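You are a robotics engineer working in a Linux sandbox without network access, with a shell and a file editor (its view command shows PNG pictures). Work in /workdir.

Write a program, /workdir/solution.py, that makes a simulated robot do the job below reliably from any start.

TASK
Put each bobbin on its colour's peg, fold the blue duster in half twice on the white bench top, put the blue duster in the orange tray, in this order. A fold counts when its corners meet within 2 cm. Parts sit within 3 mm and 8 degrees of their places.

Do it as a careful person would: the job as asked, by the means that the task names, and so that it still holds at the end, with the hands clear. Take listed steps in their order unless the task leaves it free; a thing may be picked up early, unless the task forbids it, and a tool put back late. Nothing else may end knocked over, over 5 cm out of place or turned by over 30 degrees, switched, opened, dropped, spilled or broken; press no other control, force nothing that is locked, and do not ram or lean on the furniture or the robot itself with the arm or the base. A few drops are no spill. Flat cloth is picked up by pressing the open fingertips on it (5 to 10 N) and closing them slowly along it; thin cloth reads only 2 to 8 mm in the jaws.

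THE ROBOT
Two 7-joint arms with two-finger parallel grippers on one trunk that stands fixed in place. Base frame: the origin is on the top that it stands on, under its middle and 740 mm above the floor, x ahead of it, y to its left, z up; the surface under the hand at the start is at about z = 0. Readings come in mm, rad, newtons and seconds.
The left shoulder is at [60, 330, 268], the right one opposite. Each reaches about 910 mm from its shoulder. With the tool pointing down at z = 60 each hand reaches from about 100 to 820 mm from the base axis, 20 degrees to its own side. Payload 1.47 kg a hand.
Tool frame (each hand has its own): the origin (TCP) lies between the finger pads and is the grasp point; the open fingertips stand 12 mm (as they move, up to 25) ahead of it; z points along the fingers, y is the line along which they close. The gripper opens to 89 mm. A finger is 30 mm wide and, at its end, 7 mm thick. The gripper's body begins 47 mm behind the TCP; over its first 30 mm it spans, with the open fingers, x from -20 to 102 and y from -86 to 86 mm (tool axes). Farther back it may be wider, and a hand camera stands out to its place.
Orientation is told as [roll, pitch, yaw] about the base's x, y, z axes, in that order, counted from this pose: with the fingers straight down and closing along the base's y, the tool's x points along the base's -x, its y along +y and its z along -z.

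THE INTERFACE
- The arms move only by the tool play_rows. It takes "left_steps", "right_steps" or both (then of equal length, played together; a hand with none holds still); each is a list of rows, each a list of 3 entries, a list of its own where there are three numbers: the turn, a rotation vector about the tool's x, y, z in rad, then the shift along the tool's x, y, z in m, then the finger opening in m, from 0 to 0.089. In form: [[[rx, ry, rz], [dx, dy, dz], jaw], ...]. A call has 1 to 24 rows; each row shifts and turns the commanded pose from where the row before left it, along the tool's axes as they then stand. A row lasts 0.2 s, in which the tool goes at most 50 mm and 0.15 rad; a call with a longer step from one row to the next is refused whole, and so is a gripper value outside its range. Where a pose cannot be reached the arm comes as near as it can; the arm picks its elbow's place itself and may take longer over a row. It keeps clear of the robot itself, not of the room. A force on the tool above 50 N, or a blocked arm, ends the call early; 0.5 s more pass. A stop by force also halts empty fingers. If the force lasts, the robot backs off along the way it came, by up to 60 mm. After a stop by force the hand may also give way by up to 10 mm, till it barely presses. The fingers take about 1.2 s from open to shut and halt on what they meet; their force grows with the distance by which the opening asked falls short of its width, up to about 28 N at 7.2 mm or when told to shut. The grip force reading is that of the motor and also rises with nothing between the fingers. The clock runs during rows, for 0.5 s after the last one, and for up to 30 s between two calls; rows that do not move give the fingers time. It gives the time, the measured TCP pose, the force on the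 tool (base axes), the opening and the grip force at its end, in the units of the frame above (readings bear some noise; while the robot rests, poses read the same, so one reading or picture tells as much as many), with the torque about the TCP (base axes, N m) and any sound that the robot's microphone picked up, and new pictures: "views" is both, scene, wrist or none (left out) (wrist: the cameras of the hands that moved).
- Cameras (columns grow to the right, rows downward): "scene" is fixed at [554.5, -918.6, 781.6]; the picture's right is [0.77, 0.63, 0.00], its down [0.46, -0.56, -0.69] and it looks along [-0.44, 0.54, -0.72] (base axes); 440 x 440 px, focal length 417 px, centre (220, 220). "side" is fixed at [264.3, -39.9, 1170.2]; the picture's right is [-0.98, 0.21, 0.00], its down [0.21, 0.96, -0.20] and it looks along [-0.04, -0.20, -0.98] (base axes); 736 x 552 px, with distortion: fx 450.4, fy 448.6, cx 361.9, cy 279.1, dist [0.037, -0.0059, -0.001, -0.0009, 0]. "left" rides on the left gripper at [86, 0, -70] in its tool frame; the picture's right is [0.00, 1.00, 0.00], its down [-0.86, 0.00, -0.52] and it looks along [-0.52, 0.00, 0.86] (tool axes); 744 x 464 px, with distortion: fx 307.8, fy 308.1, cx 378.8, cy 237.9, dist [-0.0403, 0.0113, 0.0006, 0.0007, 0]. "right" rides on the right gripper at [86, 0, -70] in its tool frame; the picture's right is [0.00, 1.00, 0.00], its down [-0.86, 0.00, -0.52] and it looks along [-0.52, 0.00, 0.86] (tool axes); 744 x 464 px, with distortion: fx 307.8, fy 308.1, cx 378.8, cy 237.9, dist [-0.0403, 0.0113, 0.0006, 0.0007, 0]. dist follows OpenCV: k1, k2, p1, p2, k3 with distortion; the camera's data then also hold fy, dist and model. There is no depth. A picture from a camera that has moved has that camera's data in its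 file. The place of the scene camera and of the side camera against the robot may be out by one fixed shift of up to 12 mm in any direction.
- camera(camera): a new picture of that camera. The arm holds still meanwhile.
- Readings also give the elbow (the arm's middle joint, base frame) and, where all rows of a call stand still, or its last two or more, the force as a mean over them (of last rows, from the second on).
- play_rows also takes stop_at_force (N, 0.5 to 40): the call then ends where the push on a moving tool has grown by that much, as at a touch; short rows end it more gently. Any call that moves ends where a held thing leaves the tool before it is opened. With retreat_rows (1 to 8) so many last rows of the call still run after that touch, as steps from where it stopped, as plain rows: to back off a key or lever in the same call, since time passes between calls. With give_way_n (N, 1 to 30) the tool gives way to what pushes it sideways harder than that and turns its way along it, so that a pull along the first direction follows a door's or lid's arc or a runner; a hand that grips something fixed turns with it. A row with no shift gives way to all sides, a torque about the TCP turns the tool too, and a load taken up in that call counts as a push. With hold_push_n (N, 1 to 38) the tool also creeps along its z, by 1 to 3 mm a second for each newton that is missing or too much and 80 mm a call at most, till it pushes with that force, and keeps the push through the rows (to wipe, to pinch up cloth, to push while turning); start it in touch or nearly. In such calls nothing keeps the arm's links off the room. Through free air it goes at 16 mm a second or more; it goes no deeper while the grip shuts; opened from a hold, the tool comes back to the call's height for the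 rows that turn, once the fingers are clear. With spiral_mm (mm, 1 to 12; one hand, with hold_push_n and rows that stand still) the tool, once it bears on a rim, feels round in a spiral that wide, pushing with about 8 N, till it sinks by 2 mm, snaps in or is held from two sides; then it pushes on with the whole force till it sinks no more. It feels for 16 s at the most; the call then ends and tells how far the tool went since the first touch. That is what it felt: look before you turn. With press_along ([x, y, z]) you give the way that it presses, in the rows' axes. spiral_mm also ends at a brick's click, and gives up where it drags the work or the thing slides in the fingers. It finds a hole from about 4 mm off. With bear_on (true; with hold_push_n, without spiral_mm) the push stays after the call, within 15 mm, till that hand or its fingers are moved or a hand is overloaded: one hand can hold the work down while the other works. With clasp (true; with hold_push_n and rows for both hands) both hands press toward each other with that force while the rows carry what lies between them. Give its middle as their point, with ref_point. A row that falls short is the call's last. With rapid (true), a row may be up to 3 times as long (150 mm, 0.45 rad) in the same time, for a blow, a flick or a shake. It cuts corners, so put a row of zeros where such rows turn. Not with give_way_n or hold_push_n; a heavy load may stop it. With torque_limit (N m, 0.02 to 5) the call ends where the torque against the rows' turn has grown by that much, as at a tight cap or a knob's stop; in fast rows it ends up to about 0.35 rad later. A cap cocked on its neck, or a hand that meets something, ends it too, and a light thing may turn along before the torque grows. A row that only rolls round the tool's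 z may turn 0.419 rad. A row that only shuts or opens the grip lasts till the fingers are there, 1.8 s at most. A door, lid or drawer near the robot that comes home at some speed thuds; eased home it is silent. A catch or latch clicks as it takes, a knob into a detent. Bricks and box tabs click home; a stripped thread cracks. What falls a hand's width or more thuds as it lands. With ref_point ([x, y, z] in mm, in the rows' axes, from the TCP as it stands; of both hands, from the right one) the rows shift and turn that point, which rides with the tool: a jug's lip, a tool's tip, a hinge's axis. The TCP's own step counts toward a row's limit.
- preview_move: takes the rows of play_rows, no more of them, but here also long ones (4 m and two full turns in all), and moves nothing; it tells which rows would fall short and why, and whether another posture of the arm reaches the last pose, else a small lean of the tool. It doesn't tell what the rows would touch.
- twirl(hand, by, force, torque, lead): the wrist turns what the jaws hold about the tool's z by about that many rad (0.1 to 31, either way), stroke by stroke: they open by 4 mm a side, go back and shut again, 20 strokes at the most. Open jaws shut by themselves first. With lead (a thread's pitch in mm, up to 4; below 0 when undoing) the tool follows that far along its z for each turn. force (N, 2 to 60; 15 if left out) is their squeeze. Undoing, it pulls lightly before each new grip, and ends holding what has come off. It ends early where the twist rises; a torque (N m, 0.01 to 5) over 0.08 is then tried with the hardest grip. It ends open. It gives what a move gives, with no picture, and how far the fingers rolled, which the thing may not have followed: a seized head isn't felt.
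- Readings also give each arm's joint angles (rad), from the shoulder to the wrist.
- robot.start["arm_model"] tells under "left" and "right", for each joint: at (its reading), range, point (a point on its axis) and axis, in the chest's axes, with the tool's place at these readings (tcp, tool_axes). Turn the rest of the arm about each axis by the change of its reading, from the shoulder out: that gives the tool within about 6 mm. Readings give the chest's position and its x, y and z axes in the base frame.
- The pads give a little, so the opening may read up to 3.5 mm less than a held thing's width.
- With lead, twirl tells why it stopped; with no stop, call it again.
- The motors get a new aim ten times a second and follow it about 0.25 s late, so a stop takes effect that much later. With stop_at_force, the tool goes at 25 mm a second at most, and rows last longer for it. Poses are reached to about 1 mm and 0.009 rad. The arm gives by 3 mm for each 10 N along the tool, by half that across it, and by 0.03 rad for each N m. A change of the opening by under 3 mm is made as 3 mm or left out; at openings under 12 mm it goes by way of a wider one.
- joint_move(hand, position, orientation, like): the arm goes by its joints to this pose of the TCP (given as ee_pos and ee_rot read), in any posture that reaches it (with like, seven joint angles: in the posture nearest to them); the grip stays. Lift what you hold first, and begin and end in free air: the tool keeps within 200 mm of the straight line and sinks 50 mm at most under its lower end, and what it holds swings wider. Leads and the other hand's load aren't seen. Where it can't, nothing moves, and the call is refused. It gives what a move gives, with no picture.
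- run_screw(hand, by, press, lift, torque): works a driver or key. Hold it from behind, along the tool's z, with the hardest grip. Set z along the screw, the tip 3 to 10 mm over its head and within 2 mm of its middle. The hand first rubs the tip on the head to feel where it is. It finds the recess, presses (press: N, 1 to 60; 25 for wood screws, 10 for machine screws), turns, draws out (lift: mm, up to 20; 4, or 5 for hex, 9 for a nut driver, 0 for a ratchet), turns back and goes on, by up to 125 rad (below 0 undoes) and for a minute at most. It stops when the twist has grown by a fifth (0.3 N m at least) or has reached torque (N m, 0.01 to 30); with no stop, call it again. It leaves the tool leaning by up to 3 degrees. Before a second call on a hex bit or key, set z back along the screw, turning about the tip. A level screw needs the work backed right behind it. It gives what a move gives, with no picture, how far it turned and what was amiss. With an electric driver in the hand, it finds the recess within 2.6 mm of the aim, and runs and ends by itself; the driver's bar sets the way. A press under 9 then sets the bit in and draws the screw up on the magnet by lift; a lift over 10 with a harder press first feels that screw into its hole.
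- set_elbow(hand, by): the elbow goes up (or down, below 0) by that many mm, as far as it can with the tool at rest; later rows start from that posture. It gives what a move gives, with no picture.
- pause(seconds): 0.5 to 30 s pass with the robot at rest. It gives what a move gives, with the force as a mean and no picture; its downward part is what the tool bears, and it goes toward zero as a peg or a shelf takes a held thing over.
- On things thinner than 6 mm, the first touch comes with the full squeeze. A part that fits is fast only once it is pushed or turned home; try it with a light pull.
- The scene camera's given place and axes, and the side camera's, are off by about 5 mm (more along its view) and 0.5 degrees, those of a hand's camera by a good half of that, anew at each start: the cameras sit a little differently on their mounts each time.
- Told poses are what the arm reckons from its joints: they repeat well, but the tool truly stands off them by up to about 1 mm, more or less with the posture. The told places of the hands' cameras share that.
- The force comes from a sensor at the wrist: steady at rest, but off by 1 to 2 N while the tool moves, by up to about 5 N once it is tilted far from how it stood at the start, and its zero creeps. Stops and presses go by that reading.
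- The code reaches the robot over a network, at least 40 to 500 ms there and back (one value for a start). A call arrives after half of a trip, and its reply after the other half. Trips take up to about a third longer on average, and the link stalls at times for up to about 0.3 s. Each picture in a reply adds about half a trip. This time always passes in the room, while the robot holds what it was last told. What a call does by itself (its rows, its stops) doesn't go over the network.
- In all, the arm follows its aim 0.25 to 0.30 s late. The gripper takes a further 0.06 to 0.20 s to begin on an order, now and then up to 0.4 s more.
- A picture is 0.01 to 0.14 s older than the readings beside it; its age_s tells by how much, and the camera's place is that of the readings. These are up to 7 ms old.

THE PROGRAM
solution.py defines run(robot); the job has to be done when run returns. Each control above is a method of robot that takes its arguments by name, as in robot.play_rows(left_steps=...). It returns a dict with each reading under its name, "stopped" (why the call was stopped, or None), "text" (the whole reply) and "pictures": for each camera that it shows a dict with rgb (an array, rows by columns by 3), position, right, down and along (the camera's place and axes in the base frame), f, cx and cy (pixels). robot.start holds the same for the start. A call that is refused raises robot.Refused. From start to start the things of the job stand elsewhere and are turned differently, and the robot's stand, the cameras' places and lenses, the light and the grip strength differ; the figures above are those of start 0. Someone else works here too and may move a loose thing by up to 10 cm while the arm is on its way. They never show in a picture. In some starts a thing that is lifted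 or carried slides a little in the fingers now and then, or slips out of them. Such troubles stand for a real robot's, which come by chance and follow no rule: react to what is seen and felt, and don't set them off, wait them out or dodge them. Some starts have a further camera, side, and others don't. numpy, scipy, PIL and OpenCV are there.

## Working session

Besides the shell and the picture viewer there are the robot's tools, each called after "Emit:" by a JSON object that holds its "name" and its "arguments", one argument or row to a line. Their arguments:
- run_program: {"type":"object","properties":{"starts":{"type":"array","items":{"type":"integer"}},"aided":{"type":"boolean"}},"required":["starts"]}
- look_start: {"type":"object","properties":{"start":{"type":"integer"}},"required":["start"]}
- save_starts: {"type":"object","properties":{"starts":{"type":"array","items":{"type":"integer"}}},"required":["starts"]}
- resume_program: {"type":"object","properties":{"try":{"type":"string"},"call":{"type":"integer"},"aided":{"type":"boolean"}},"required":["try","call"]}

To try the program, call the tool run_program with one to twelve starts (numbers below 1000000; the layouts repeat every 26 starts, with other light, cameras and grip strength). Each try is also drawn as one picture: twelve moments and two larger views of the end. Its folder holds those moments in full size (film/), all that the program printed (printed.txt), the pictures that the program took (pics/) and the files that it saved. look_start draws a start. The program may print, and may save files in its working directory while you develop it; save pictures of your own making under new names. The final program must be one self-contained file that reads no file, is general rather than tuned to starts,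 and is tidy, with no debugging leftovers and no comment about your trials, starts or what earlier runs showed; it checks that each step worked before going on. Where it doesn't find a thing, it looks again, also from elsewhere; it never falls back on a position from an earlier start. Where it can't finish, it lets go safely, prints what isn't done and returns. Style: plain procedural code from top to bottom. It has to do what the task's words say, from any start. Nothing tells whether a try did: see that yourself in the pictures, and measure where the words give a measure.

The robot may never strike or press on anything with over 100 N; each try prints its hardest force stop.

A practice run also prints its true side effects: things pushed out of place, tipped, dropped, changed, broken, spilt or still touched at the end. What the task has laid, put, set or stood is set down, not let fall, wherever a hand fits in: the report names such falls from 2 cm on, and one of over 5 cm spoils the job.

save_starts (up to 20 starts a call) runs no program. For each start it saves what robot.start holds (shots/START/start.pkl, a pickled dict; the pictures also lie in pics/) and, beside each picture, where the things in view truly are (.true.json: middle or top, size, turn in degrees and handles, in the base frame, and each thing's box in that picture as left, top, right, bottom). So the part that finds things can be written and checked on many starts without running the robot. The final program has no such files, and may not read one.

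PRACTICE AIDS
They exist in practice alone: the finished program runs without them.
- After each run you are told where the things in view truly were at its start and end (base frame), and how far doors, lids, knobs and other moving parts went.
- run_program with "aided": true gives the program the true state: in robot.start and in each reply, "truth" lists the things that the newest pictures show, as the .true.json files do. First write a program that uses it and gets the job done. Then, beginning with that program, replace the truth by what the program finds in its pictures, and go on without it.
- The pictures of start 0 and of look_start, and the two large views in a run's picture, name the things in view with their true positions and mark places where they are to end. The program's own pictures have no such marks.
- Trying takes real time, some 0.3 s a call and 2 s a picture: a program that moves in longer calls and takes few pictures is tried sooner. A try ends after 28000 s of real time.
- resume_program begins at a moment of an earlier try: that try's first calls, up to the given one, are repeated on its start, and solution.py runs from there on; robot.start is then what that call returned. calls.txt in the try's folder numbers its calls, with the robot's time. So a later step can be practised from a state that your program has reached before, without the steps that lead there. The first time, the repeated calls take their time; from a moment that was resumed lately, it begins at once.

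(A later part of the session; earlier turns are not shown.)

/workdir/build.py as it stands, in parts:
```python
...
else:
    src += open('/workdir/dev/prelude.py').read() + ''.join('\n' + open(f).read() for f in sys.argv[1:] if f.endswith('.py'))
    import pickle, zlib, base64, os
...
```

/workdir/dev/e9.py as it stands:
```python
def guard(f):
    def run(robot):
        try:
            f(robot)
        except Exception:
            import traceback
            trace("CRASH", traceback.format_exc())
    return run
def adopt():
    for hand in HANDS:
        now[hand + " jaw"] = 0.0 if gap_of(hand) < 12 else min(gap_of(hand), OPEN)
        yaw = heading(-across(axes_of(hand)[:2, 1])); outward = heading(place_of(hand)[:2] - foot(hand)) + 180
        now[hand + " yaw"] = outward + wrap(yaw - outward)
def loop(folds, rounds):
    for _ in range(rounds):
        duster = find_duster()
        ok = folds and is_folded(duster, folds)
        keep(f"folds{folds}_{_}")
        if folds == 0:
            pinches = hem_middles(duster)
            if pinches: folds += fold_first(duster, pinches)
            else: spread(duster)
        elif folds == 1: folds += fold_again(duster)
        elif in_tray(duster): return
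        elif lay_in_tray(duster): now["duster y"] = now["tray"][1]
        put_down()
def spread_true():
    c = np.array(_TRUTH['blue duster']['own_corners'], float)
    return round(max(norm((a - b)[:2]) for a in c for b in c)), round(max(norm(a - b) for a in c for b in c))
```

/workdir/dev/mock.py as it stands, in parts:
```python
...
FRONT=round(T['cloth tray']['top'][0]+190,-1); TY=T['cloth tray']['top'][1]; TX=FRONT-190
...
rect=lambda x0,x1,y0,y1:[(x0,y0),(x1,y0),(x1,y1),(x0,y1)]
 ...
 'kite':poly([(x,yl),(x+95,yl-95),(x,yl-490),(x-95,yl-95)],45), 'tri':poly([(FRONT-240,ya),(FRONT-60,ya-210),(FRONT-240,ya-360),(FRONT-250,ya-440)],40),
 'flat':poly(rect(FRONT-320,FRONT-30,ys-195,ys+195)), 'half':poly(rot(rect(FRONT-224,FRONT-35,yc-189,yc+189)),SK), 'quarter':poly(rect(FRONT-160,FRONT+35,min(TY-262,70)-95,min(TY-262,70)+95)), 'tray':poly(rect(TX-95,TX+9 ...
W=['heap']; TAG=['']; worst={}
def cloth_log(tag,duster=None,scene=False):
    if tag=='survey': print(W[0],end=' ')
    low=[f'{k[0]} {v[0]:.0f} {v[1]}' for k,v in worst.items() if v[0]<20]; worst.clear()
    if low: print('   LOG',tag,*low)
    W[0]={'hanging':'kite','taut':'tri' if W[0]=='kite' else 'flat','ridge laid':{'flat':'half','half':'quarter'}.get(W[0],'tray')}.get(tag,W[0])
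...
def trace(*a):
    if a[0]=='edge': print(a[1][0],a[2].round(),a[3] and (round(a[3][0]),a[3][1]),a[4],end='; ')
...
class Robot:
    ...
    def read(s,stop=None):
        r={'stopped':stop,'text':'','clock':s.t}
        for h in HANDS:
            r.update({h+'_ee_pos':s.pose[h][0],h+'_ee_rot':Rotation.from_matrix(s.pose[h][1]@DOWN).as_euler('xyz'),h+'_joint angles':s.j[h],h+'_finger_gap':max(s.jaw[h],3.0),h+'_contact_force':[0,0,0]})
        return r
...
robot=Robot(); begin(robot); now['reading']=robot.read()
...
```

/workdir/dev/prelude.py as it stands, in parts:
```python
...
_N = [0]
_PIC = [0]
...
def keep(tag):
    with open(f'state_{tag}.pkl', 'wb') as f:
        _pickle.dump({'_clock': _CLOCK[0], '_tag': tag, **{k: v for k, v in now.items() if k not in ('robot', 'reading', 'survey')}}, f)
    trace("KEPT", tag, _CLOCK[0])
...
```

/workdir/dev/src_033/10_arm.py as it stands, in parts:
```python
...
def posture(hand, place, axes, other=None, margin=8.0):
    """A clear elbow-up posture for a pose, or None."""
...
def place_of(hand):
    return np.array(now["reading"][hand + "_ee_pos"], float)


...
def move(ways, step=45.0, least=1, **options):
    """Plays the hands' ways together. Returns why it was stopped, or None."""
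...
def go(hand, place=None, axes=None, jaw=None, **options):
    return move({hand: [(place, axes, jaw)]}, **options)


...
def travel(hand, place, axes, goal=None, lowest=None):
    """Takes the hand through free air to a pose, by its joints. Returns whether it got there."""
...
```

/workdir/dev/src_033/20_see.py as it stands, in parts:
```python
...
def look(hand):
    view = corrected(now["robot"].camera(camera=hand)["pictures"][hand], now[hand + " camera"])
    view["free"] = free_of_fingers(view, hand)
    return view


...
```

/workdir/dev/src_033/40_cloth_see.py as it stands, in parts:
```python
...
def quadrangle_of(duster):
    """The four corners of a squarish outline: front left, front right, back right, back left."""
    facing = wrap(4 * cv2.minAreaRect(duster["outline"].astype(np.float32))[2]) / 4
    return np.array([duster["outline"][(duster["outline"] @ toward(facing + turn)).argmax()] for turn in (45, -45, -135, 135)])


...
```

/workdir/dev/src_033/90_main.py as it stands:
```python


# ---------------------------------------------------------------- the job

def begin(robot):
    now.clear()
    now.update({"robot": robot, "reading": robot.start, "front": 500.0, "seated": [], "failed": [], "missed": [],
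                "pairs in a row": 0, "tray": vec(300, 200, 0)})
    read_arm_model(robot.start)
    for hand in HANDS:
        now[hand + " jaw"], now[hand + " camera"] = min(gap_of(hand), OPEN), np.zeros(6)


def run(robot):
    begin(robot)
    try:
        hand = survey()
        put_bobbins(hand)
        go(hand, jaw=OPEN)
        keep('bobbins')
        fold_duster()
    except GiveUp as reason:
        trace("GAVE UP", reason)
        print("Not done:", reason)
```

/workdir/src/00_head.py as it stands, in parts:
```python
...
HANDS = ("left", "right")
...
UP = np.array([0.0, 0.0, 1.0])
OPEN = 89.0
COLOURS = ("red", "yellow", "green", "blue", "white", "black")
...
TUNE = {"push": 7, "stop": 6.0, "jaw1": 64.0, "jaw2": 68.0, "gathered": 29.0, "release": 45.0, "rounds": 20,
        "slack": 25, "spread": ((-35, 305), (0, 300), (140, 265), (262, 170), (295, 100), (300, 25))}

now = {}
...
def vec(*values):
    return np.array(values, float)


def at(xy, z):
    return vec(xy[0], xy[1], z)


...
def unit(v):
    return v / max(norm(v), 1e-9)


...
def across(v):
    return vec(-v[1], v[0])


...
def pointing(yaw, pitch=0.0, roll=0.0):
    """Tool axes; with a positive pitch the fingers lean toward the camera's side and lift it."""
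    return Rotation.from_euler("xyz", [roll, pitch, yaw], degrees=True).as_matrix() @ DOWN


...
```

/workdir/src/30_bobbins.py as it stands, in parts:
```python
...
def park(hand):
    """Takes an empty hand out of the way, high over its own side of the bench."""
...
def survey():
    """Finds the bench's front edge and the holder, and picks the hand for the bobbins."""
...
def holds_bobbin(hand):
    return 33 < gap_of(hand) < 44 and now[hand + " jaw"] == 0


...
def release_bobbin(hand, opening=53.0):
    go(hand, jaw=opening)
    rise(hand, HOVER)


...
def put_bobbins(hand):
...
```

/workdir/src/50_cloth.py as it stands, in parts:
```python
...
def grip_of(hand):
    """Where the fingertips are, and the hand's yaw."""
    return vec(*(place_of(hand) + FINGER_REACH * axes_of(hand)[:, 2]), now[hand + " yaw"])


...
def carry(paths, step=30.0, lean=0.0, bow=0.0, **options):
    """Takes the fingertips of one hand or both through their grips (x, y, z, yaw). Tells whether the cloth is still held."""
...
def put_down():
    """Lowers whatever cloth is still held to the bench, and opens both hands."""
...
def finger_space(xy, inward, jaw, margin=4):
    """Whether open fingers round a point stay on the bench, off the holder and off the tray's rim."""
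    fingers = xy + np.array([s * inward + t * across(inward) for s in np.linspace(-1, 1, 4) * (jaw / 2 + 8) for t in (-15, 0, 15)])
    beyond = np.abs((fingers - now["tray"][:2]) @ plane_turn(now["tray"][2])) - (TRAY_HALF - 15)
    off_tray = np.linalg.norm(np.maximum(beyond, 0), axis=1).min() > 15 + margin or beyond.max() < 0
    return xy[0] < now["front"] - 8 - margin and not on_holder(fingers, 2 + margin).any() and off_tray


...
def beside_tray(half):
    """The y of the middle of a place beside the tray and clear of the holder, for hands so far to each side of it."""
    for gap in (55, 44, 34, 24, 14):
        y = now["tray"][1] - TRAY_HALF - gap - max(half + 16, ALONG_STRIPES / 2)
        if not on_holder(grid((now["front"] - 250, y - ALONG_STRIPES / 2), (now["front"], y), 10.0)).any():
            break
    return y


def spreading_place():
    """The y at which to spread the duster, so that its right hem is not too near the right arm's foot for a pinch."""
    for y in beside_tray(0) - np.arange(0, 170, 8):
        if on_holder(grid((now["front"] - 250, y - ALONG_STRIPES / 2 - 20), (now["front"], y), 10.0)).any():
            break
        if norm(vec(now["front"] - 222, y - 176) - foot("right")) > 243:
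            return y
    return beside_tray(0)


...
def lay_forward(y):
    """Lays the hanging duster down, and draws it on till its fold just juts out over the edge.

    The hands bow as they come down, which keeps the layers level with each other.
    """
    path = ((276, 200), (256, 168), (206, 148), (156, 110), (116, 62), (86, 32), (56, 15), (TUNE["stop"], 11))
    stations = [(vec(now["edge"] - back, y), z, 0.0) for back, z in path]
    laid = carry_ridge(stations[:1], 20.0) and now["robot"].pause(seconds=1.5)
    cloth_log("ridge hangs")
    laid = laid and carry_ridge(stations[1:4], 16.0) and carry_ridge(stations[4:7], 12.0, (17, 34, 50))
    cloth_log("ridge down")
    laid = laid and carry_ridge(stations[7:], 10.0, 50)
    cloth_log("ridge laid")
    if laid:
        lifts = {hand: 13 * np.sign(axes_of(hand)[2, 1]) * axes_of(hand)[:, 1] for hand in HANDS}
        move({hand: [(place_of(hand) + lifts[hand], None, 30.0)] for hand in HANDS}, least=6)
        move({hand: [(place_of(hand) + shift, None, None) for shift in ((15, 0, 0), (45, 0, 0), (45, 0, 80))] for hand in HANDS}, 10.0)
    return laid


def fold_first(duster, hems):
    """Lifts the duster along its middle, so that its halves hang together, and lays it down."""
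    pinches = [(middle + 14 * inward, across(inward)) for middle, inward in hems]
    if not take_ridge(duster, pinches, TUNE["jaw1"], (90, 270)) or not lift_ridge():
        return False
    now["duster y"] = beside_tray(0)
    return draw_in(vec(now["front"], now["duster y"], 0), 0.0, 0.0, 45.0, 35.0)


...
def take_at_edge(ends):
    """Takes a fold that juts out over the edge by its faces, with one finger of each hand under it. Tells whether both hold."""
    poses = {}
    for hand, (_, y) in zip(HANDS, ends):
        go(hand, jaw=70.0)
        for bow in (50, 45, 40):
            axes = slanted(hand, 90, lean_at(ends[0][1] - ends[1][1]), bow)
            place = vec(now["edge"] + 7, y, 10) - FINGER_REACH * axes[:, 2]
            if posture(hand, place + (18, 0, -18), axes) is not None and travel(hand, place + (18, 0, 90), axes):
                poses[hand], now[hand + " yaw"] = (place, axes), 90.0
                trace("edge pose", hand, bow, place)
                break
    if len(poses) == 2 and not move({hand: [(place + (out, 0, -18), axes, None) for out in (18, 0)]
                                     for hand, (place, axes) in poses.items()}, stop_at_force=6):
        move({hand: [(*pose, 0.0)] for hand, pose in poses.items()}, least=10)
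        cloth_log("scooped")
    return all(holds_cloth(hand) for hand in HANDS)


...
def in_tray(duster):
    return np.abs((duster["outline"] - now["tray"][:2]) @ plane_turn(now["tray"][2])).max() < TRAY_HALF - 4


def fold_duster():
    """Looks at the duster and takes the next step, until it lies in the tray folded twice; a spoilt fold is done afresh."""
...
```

```bash
cd /workdir && python3 - <<'EOF'
p='src/50_cloth.py'; s=open(p).read()
def sub(a,b):
    global s
    assert s.count(a)==1,(s.count(a),a); s=s.replace(a,b)
sub('''        move({hand: [(place_of(hand) + shift, None, None) for shift in ((15, 0, 0), (45, 0, 0), (45, 0, 80))] for hand in HANDS}, 10.0)
''','''        move({hand: [(place_of(hand) + (36, 0, -4), None, None)] for hand in HANDS}, 10.0)
        carry({hand: [grip_of(hand) + (0, 0, 110, 0)] for hand in HANDS})
''')
open(p,'w').write(s)
EOF
for l in 0 6; do (timeout 200 python3 dev/mock.py $l > v/mock$l.txt 2>&1 &) ; done; sleep 45; for l in 0 6; do echo "== $l"; cut -c1-230 v/mock$l.txt | head -12; done
```

```text
== 0
heap flat l [ 233. -152.] (90, 0) True; r [ 232. -514.] (90, 0) True; half l [ 240. -261.] (180, 0) True; r [ 399. -261.] (180, 0) True;    LOG pinched right r 18 [399, -261, 24]
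   LOG ridge hangs l 15 [184, -50, 225] r 1 [195, -204, 220]
   LOG ridge down l -3 [190, -50, 214] r 5 [201, -205, 211]
   UNREACH left [491. -50.  34.] [0.5, 1.29, 0.0, 0.68, 0.53, 1.88, -1.03]
   UNREACH left [500. -50.  33.] [0.5, 1.29, 0.0, 0.68, 0.53, 1.88, -1.03]
quarter    LOG ridge laid l 4 [227, 193, 39] r 4 [218, 56, 40]
tray    LOG survey l 4 [227, 193, 39] r 4 [218, 56, 40]
time 303.79999999999586
== 6
heap flat l [283. -85.] (89, 0) True; r [ 283. -448.] (91, 0) True; half l [ 292. -211.] (180, 0) True; r [ 449. -211.] (180, 0) True;    LOG pinched right r 17 [449, -211, 24]
   LOG ridge hangs l 16 [292, -197, 40] r 11 [240, -161, 224]
   LOG ridge down l 10 [266, -3, 188] r 12 [246, -161, 213]
quarter tray time 306.99999999999585
```

```bash
cd /workdir && python3 - <<'EOF'
p='src/50_cloth.py'; s=open(p).read()
def sub(a,b):
    global s
    assert s.count(a)==1,(s.count(a),a); s=s.replace(a,b)
sub('''((276, 200), (256, 168), (206, 148), (156, 110), (116, 62), (86, 32), (56, 15), (TUNE["stop"], 11))''','''((244, 200), (224, 168), (174, 148), (126, 110), (92, 62), (64, 32), (38, 15), (TUNE["stop"], 11))''')
sub("(17, 34, 50))","(15, 31, 45))"); sub("10.0, 50)","10.0, 45)"); sub("for bow in (50, 45, 40):","for bow in (45, 40, 35):")
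sub('''now["front"] - 222, y - 176''','''now["front"] - 202, y - 176''')
open(p,'w').write(s)
p='src/00_head.py'; s=open(p).read()
sub("(140, 265), (262, 170), (295, 100), (300, 25)","(125, 265), (242, 170), (275, 100), (280, 25)")
open(p,'w').write(s)
p='dev/mock.py'; s=open(p).read()
sub("rect(FRONT-320,FRONT-30,","rect(FRONT-300,FRONT-12,")
sub("if v[0]<20]","if v[0]<8]")
open(p,'w').write(s)
EOF
printf "%s\n" 0 4 5 7 11 14 15 24 17 21 | xargs -P2 -I{} sh -c 'timeout 200 python3 dev/mock.py {} > v/mock{}.txt 2>&1'; for l in 0 4 5 7 11 14 15 24 17 21; do echo "== $l"; cut -c1-230 v/mock$l.txt | head -7; done
```

```text
== 0
heap flat l [ 250. -128.] (90, 0) True; r [ 250. -490.] (91, 0) True; half l [ 240. -261.] (180, 0) True; r [ 399. -261.] (180, 0) True; quarter    LOG ridge laid l 4 [227, 193, 39] r 4 [218, 56, 40]
tray    LOG survey l 4 [227, 193, 39] r 4 [218, 56, 40]
time 299.59999999999593
== 4
heap flat l [300. -26.] (90, 0) True; r [ 300. -388.] (90, -9) True; half l [ 292. -111.] (180, 0) True; r [ 448. -111.] (180, 0) True; quarter tray time 301.19999999999595
== 5
heap flat l [300. -30.] (90, 0) True; r [ 299. -392.] (91, -9) True; half l [ 292. -211.] (180, 0) True; r [ 449. -211.] (180, 0) True;    UNREACH left [539.  -3.  35.] [0.42, 1.34, 0.0, 0.54, 0.46, 1.92, -1.09]
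   UNREACH left [548.  -3.  34.] [0.42, 1.34, 0.0, 0.54, 0.46, 1.92, -1.09]
quarter tray time 303.19999999999595
== 7
heap flat l [ 250. -128.] (90, 0) True; r [ 250. -490.] (91, 0) True; half l [ 240. -261.] (180, 0) True; r [ 399. -261.] (180, 0) True; quarter    LOG ridge laid l 4 [227, 193, 39] r 4 [218, 56, 40]
tray    LOG survey l 4 [227, 193, 39] r 4 [218, 56, 40]
time 299.799999999996
== 11
heap flat l [300. -26.] (90, 0) True; r [ 300. -388.] (90, -9) True; half l [ 292. -111.] (180, 0) True; r [ 448. -111.] (180, 0) True; quarter tray time 300.399999999996
== 14
heap flat l [300. -30.] (90, 0) True; r [ 299. -392.] (91, -9) True; half l [ 292. -211.] (180, 0) True; r [ 449. -211.] (180, 0) True;    UNREACH left [539.  -3.  35.] [0.42, 1.34, 0.0, 0.54, 0.46, 1.92, -1.09]
   UNREACH left [548.  -3.  34.] [0.42, 1.34, 0.0, 0.54, 0.46, 1.92, -1.09]
quarter tray time 303.799999999996
== 15
<string>:1054: RuntimeWarning: overflow encountered in multiply
heap flat l [299. 170.] (90, 0) True; r [ 299. -192.] (90, 0) True; half l [292. -11.] (180, 0) True; r [449. -11.] (180, 0) True;    UNREACH right [539. -12.  35.] [0.4, 1.25, 0.0, 0.7, 0.44, 1.86, 2.01]
   UNREACH right [548. -12.  34.] [0.4, 1.25, 0.0, 0.7, 0.44, 1.86, 2.01]
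quarter tray time 309.899999999996
== 24
heap flat l [300. 310.] None False; flat l [300. 310.] None False; flat l [300. 310.] None False; flat l [300. 310.] None False; flat l [300. 310.] None False; flat l [300. 310.] None False; Traceback (most recent call last):
  File "/workdir/dev/mock.py", line 74, in <module>
    fold_duster(); print('time',robot.t)
    ~~~~~~~~~~~^^
  File "<string>", line 1718, in fold_duster
GiveUp: the duster is not folded and in the tray
== 17
heap flat l [300. -30.] (90, 0) True; r [ 299. -392.] (91, -9) True; half l [ 292. -211.] (180, 0) True; r [ 449. -211.] (180, 0) True;    UNREACH left [539.  -3.  35.] [0.42, 1.34, 0.0, 0.54, 0.46, 1.92, -1.09]
   UNREACH left [548.  -3.  34.] [0.42, 1.34, 0.0, 0.54, 0.46, 1.92, -1.09]
quarter tray time 302.599999999996
== 21
heap flat l [ 250. -128.] (90, 0) True; r [ 250. -490.] (91, 0) True; half l [ 240. -261.] (180, 0) True; r [ 399. -261.] (180, 0) True; quarter    LOG ridge laid l 4 [227, 193, 39] r 4 [218, 56, 40]
tray    LOG survey l 4 [227, 193, 39] r 4 [218, 56, 40]
time 299.799999999996
```

```bash
cd /workdir && python3 - <<'EOF'
p='src/50_cloth.py'; s=open(p).read()
def sub(a,b):
    global s
    assert s.count(a)==1,(s.count(a),a); s=s.replace(a,b)
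sub('''        move({hand: [(place_of(hand) + (36, 0, -4), None, None)] for hand in HANDS}, 10.0)
''','''        carry({hand: [grip_of(hand) + (38, 0, -4, 0)] for hand in HANDS}, 10.0, bow=32.0)
''')
sub("for gap in (55, 44, 34, 24, 14):","for gap in (55, 44, 34, 24, 15, 8):")
sub('''    pinches = [(middle + 14 * inward, across(inward)) for middle, inward in hems]
''','''    pinches = []
    for middle, inward in hems:
        inset = next((inset for inset in (14, 20, 26, 32) if finger_space(middle + inset * inward, across(inward), TUNE["jaw1"])), 14)
        pinches.append((middle + inset * inward, across(inward)))
''')
open(p,'w').write(s)
p='src/90_main.py'; s=open(p).read()
a=s.index('def run(robot)')
s=s[:a]+'''def let_go_safely():
    for hand in HANDS:
        if holds_bobbin(hand):
            go(hand, at(place_of(hand), 22), step=4.0, stop_at_force=4)
            release_bobbin(hand, 70.0)
    if "holder" in now:
        put_down()


def run(robot):
    begin(robot)
    try:
        put_bobbins(survey())
        keep('bobbins')
        fold_duster()
        print("Done: the bobbins are on their pegs, and the duster lies in the tray, folded twice.")
    except (GiveUp, robot.Refused) as reason:
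        trace("GAVE UP", reason)
        undone = [f"the {colour} bobbin on its peg" for colour in COLOURS if colour not in now["seated"]]
        print(f"Stopped, as {reason}. Not done:", ", ".join(undone + ["the duster folded twice and in the tray"]))
        let_go_safely()
'''
open(p,'w').write(s)
EOF
cat > dev/e10.py <<'EOF'
BUDGET = 3900
class TimeUp(Exception): pass
_keep = keep
def corner_view(tip, direction):
    park("right")
    for pitch, turn in itertools.product((-25, -12), (0, 25, -25, 45)):
        axes = pointing(direction + turn - 180, pitch)
        place = at(tip, 10) - 160 * unit(axes @ vec(-0.39, 0, 0.92)) - axes @ vec(86, 0, -70)
        if posture("left", place, axes) is not None and travel("left", at(place, 130), axes):
            go("left", place, axes, OPEN); look("left"); trace("OBLIQUE", _PIC[0], pitch, turn); return
def keep(tag):
    _keep(tag)
    if _time.time() - _T0 > BUDGET and tag.startswith("folds0"): raise TimeUp()
_is_folded = is_folded
def is_folded(duster, folds):
    ok = _is_folded(duster, folds)
    trace("VERDICT", folds, ok, "pic", _PIC[0], "tray" if in_tray(duster) else "bench", spread_true())
    if folds == 2 and ok:
        q = quadrangle_of(duster)
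        corner_view(*((q[1], -45) if in_tray(duster) else (q[2], -135))); park("left")
    return ok
@guard
def run(robot):
    begin(robot)
    try:
        put_bobbins(survey()); keep('bobbins')
    except GiveUp as reason:
        trace("GAVE UP", reason); let_go_safely()
    try:
        while True:
            fold_duster(); trace("DONE", spread_true())
            if _time.time() - _T0 > BUDGET - 900: break
    except TimeUp:
        trace("TIME UP")
EOF
python3 - <<'EOF'
p='/workdir/dev/prelude.py'; s=open(p).read()
s=s.replace("with open(f'state_{tag}.pkl', 'wb')","with open(f'state_{tag}_{_N[0]}.pkl', 'wb')")
open(p,'w').write(s)
EOF
printf "%s\n" 24 5 | xargs -P2 -I{} sh -c 'timeout 200 python3 dev/mock.py {} > v/mock{}.txt 2>&1'; for l in 24 5; do echo "== $l"; cut -c1-230 v/mock$l.txt | head -7; done; python3 build.py dev/e9.py dev/e10.py
```

```text
== 24
<string>:1054: RuntimeWarning: overflow encountered in multiply
heap flat l [301. 299.] (91, -18) True; r [300. -28.] (90, 0) True; half l [292. 134.] (180, 0) True; r [449. 135.] (180, -18) True;    LOG ridge hangs l -11 [291, 143, 236] r -10 [409, 100, 236]
quarter tray time 319.999999999996
== 5
heap flat l [300. -30.] (90, 0) True; r [ 299. -392.] (91, -9) True; half l [ 292. -211.] (180, 0) True; r [ 449. -211.] (180, 0) True; quarter tray time 302.799999999996
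1883 lines
```

```bash
cd /workdir && ls && wc -l src/*.py dev/e9.py dev/e10.py && cat dev/e10.py
```

```text
build.py
dev
mont.py
ov.py
overview.txt
pics
runs
shots
sl.py
solution.py
src
start0
v
   85 src/00_head.py
  233 src/10_arm.py
  307 src/20_see.py
  409 src/30_bobbins.py
  148 src/40_cloth_see.py
  539 src/50_cloth.py
   34 src/90_main.py
   29 dev/e9.py
   34 dev/e10.py
 1818 total
BUDGET = 3900
class TimeUp(Exception): pass
_keep = keep
def corner_view(tip, direction):
    park("right")
    for pitch, turn in itertools.product((-25, -12), (0, 25, -25, 45)):
        axes = pointing(direction + turn - 180, pitch)
        place = at(tip, 10) - 160 * unit(axes @ vec(-0.39, 0, 0.92)) - axes @ vec(86, 0, -70)
        if posture("left", place, axes) is not None and travel("left", at(place, 130), axes):
            go("left", place, axes, OPEN); look("left"); trace("OBLIQUE", _PIC[0], pitch, turn); return
def keep(tag):
    _keep(tag)
    if _time.time() - _T0 > BUDGET and tag.startswith("folds0"): raise TimeUp()
_is_folded = is_folded
def is_folded(duster, folds):
    ok = _is_folded(duster, folds)
    trace("VERDICT", folds, ok, "pic", _PIC[0], "tray" if in_tray(duster) else "bench", spread_true())
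    if folds == 2 and ok:
        q = quadrangle_of(duster)
        corner_view(*((q[1], -45) if in_tray(duster) else (q[2], -135))); park("left")
    return ok
@guard
def run(robot):
    begin(robot)
    try:
        put_bobbins(survey()); keep('bobbins')
    except GiveUp as reason:
        trace("GAVE UP", reason); let_go_safely()
    try:
        while True:
            fold_duster(); trace("DONE", spread_true())
            if _time.time() - _T0 > BUDGET - 900: break
    except TimeUp:
        trace("TIME UP")
```

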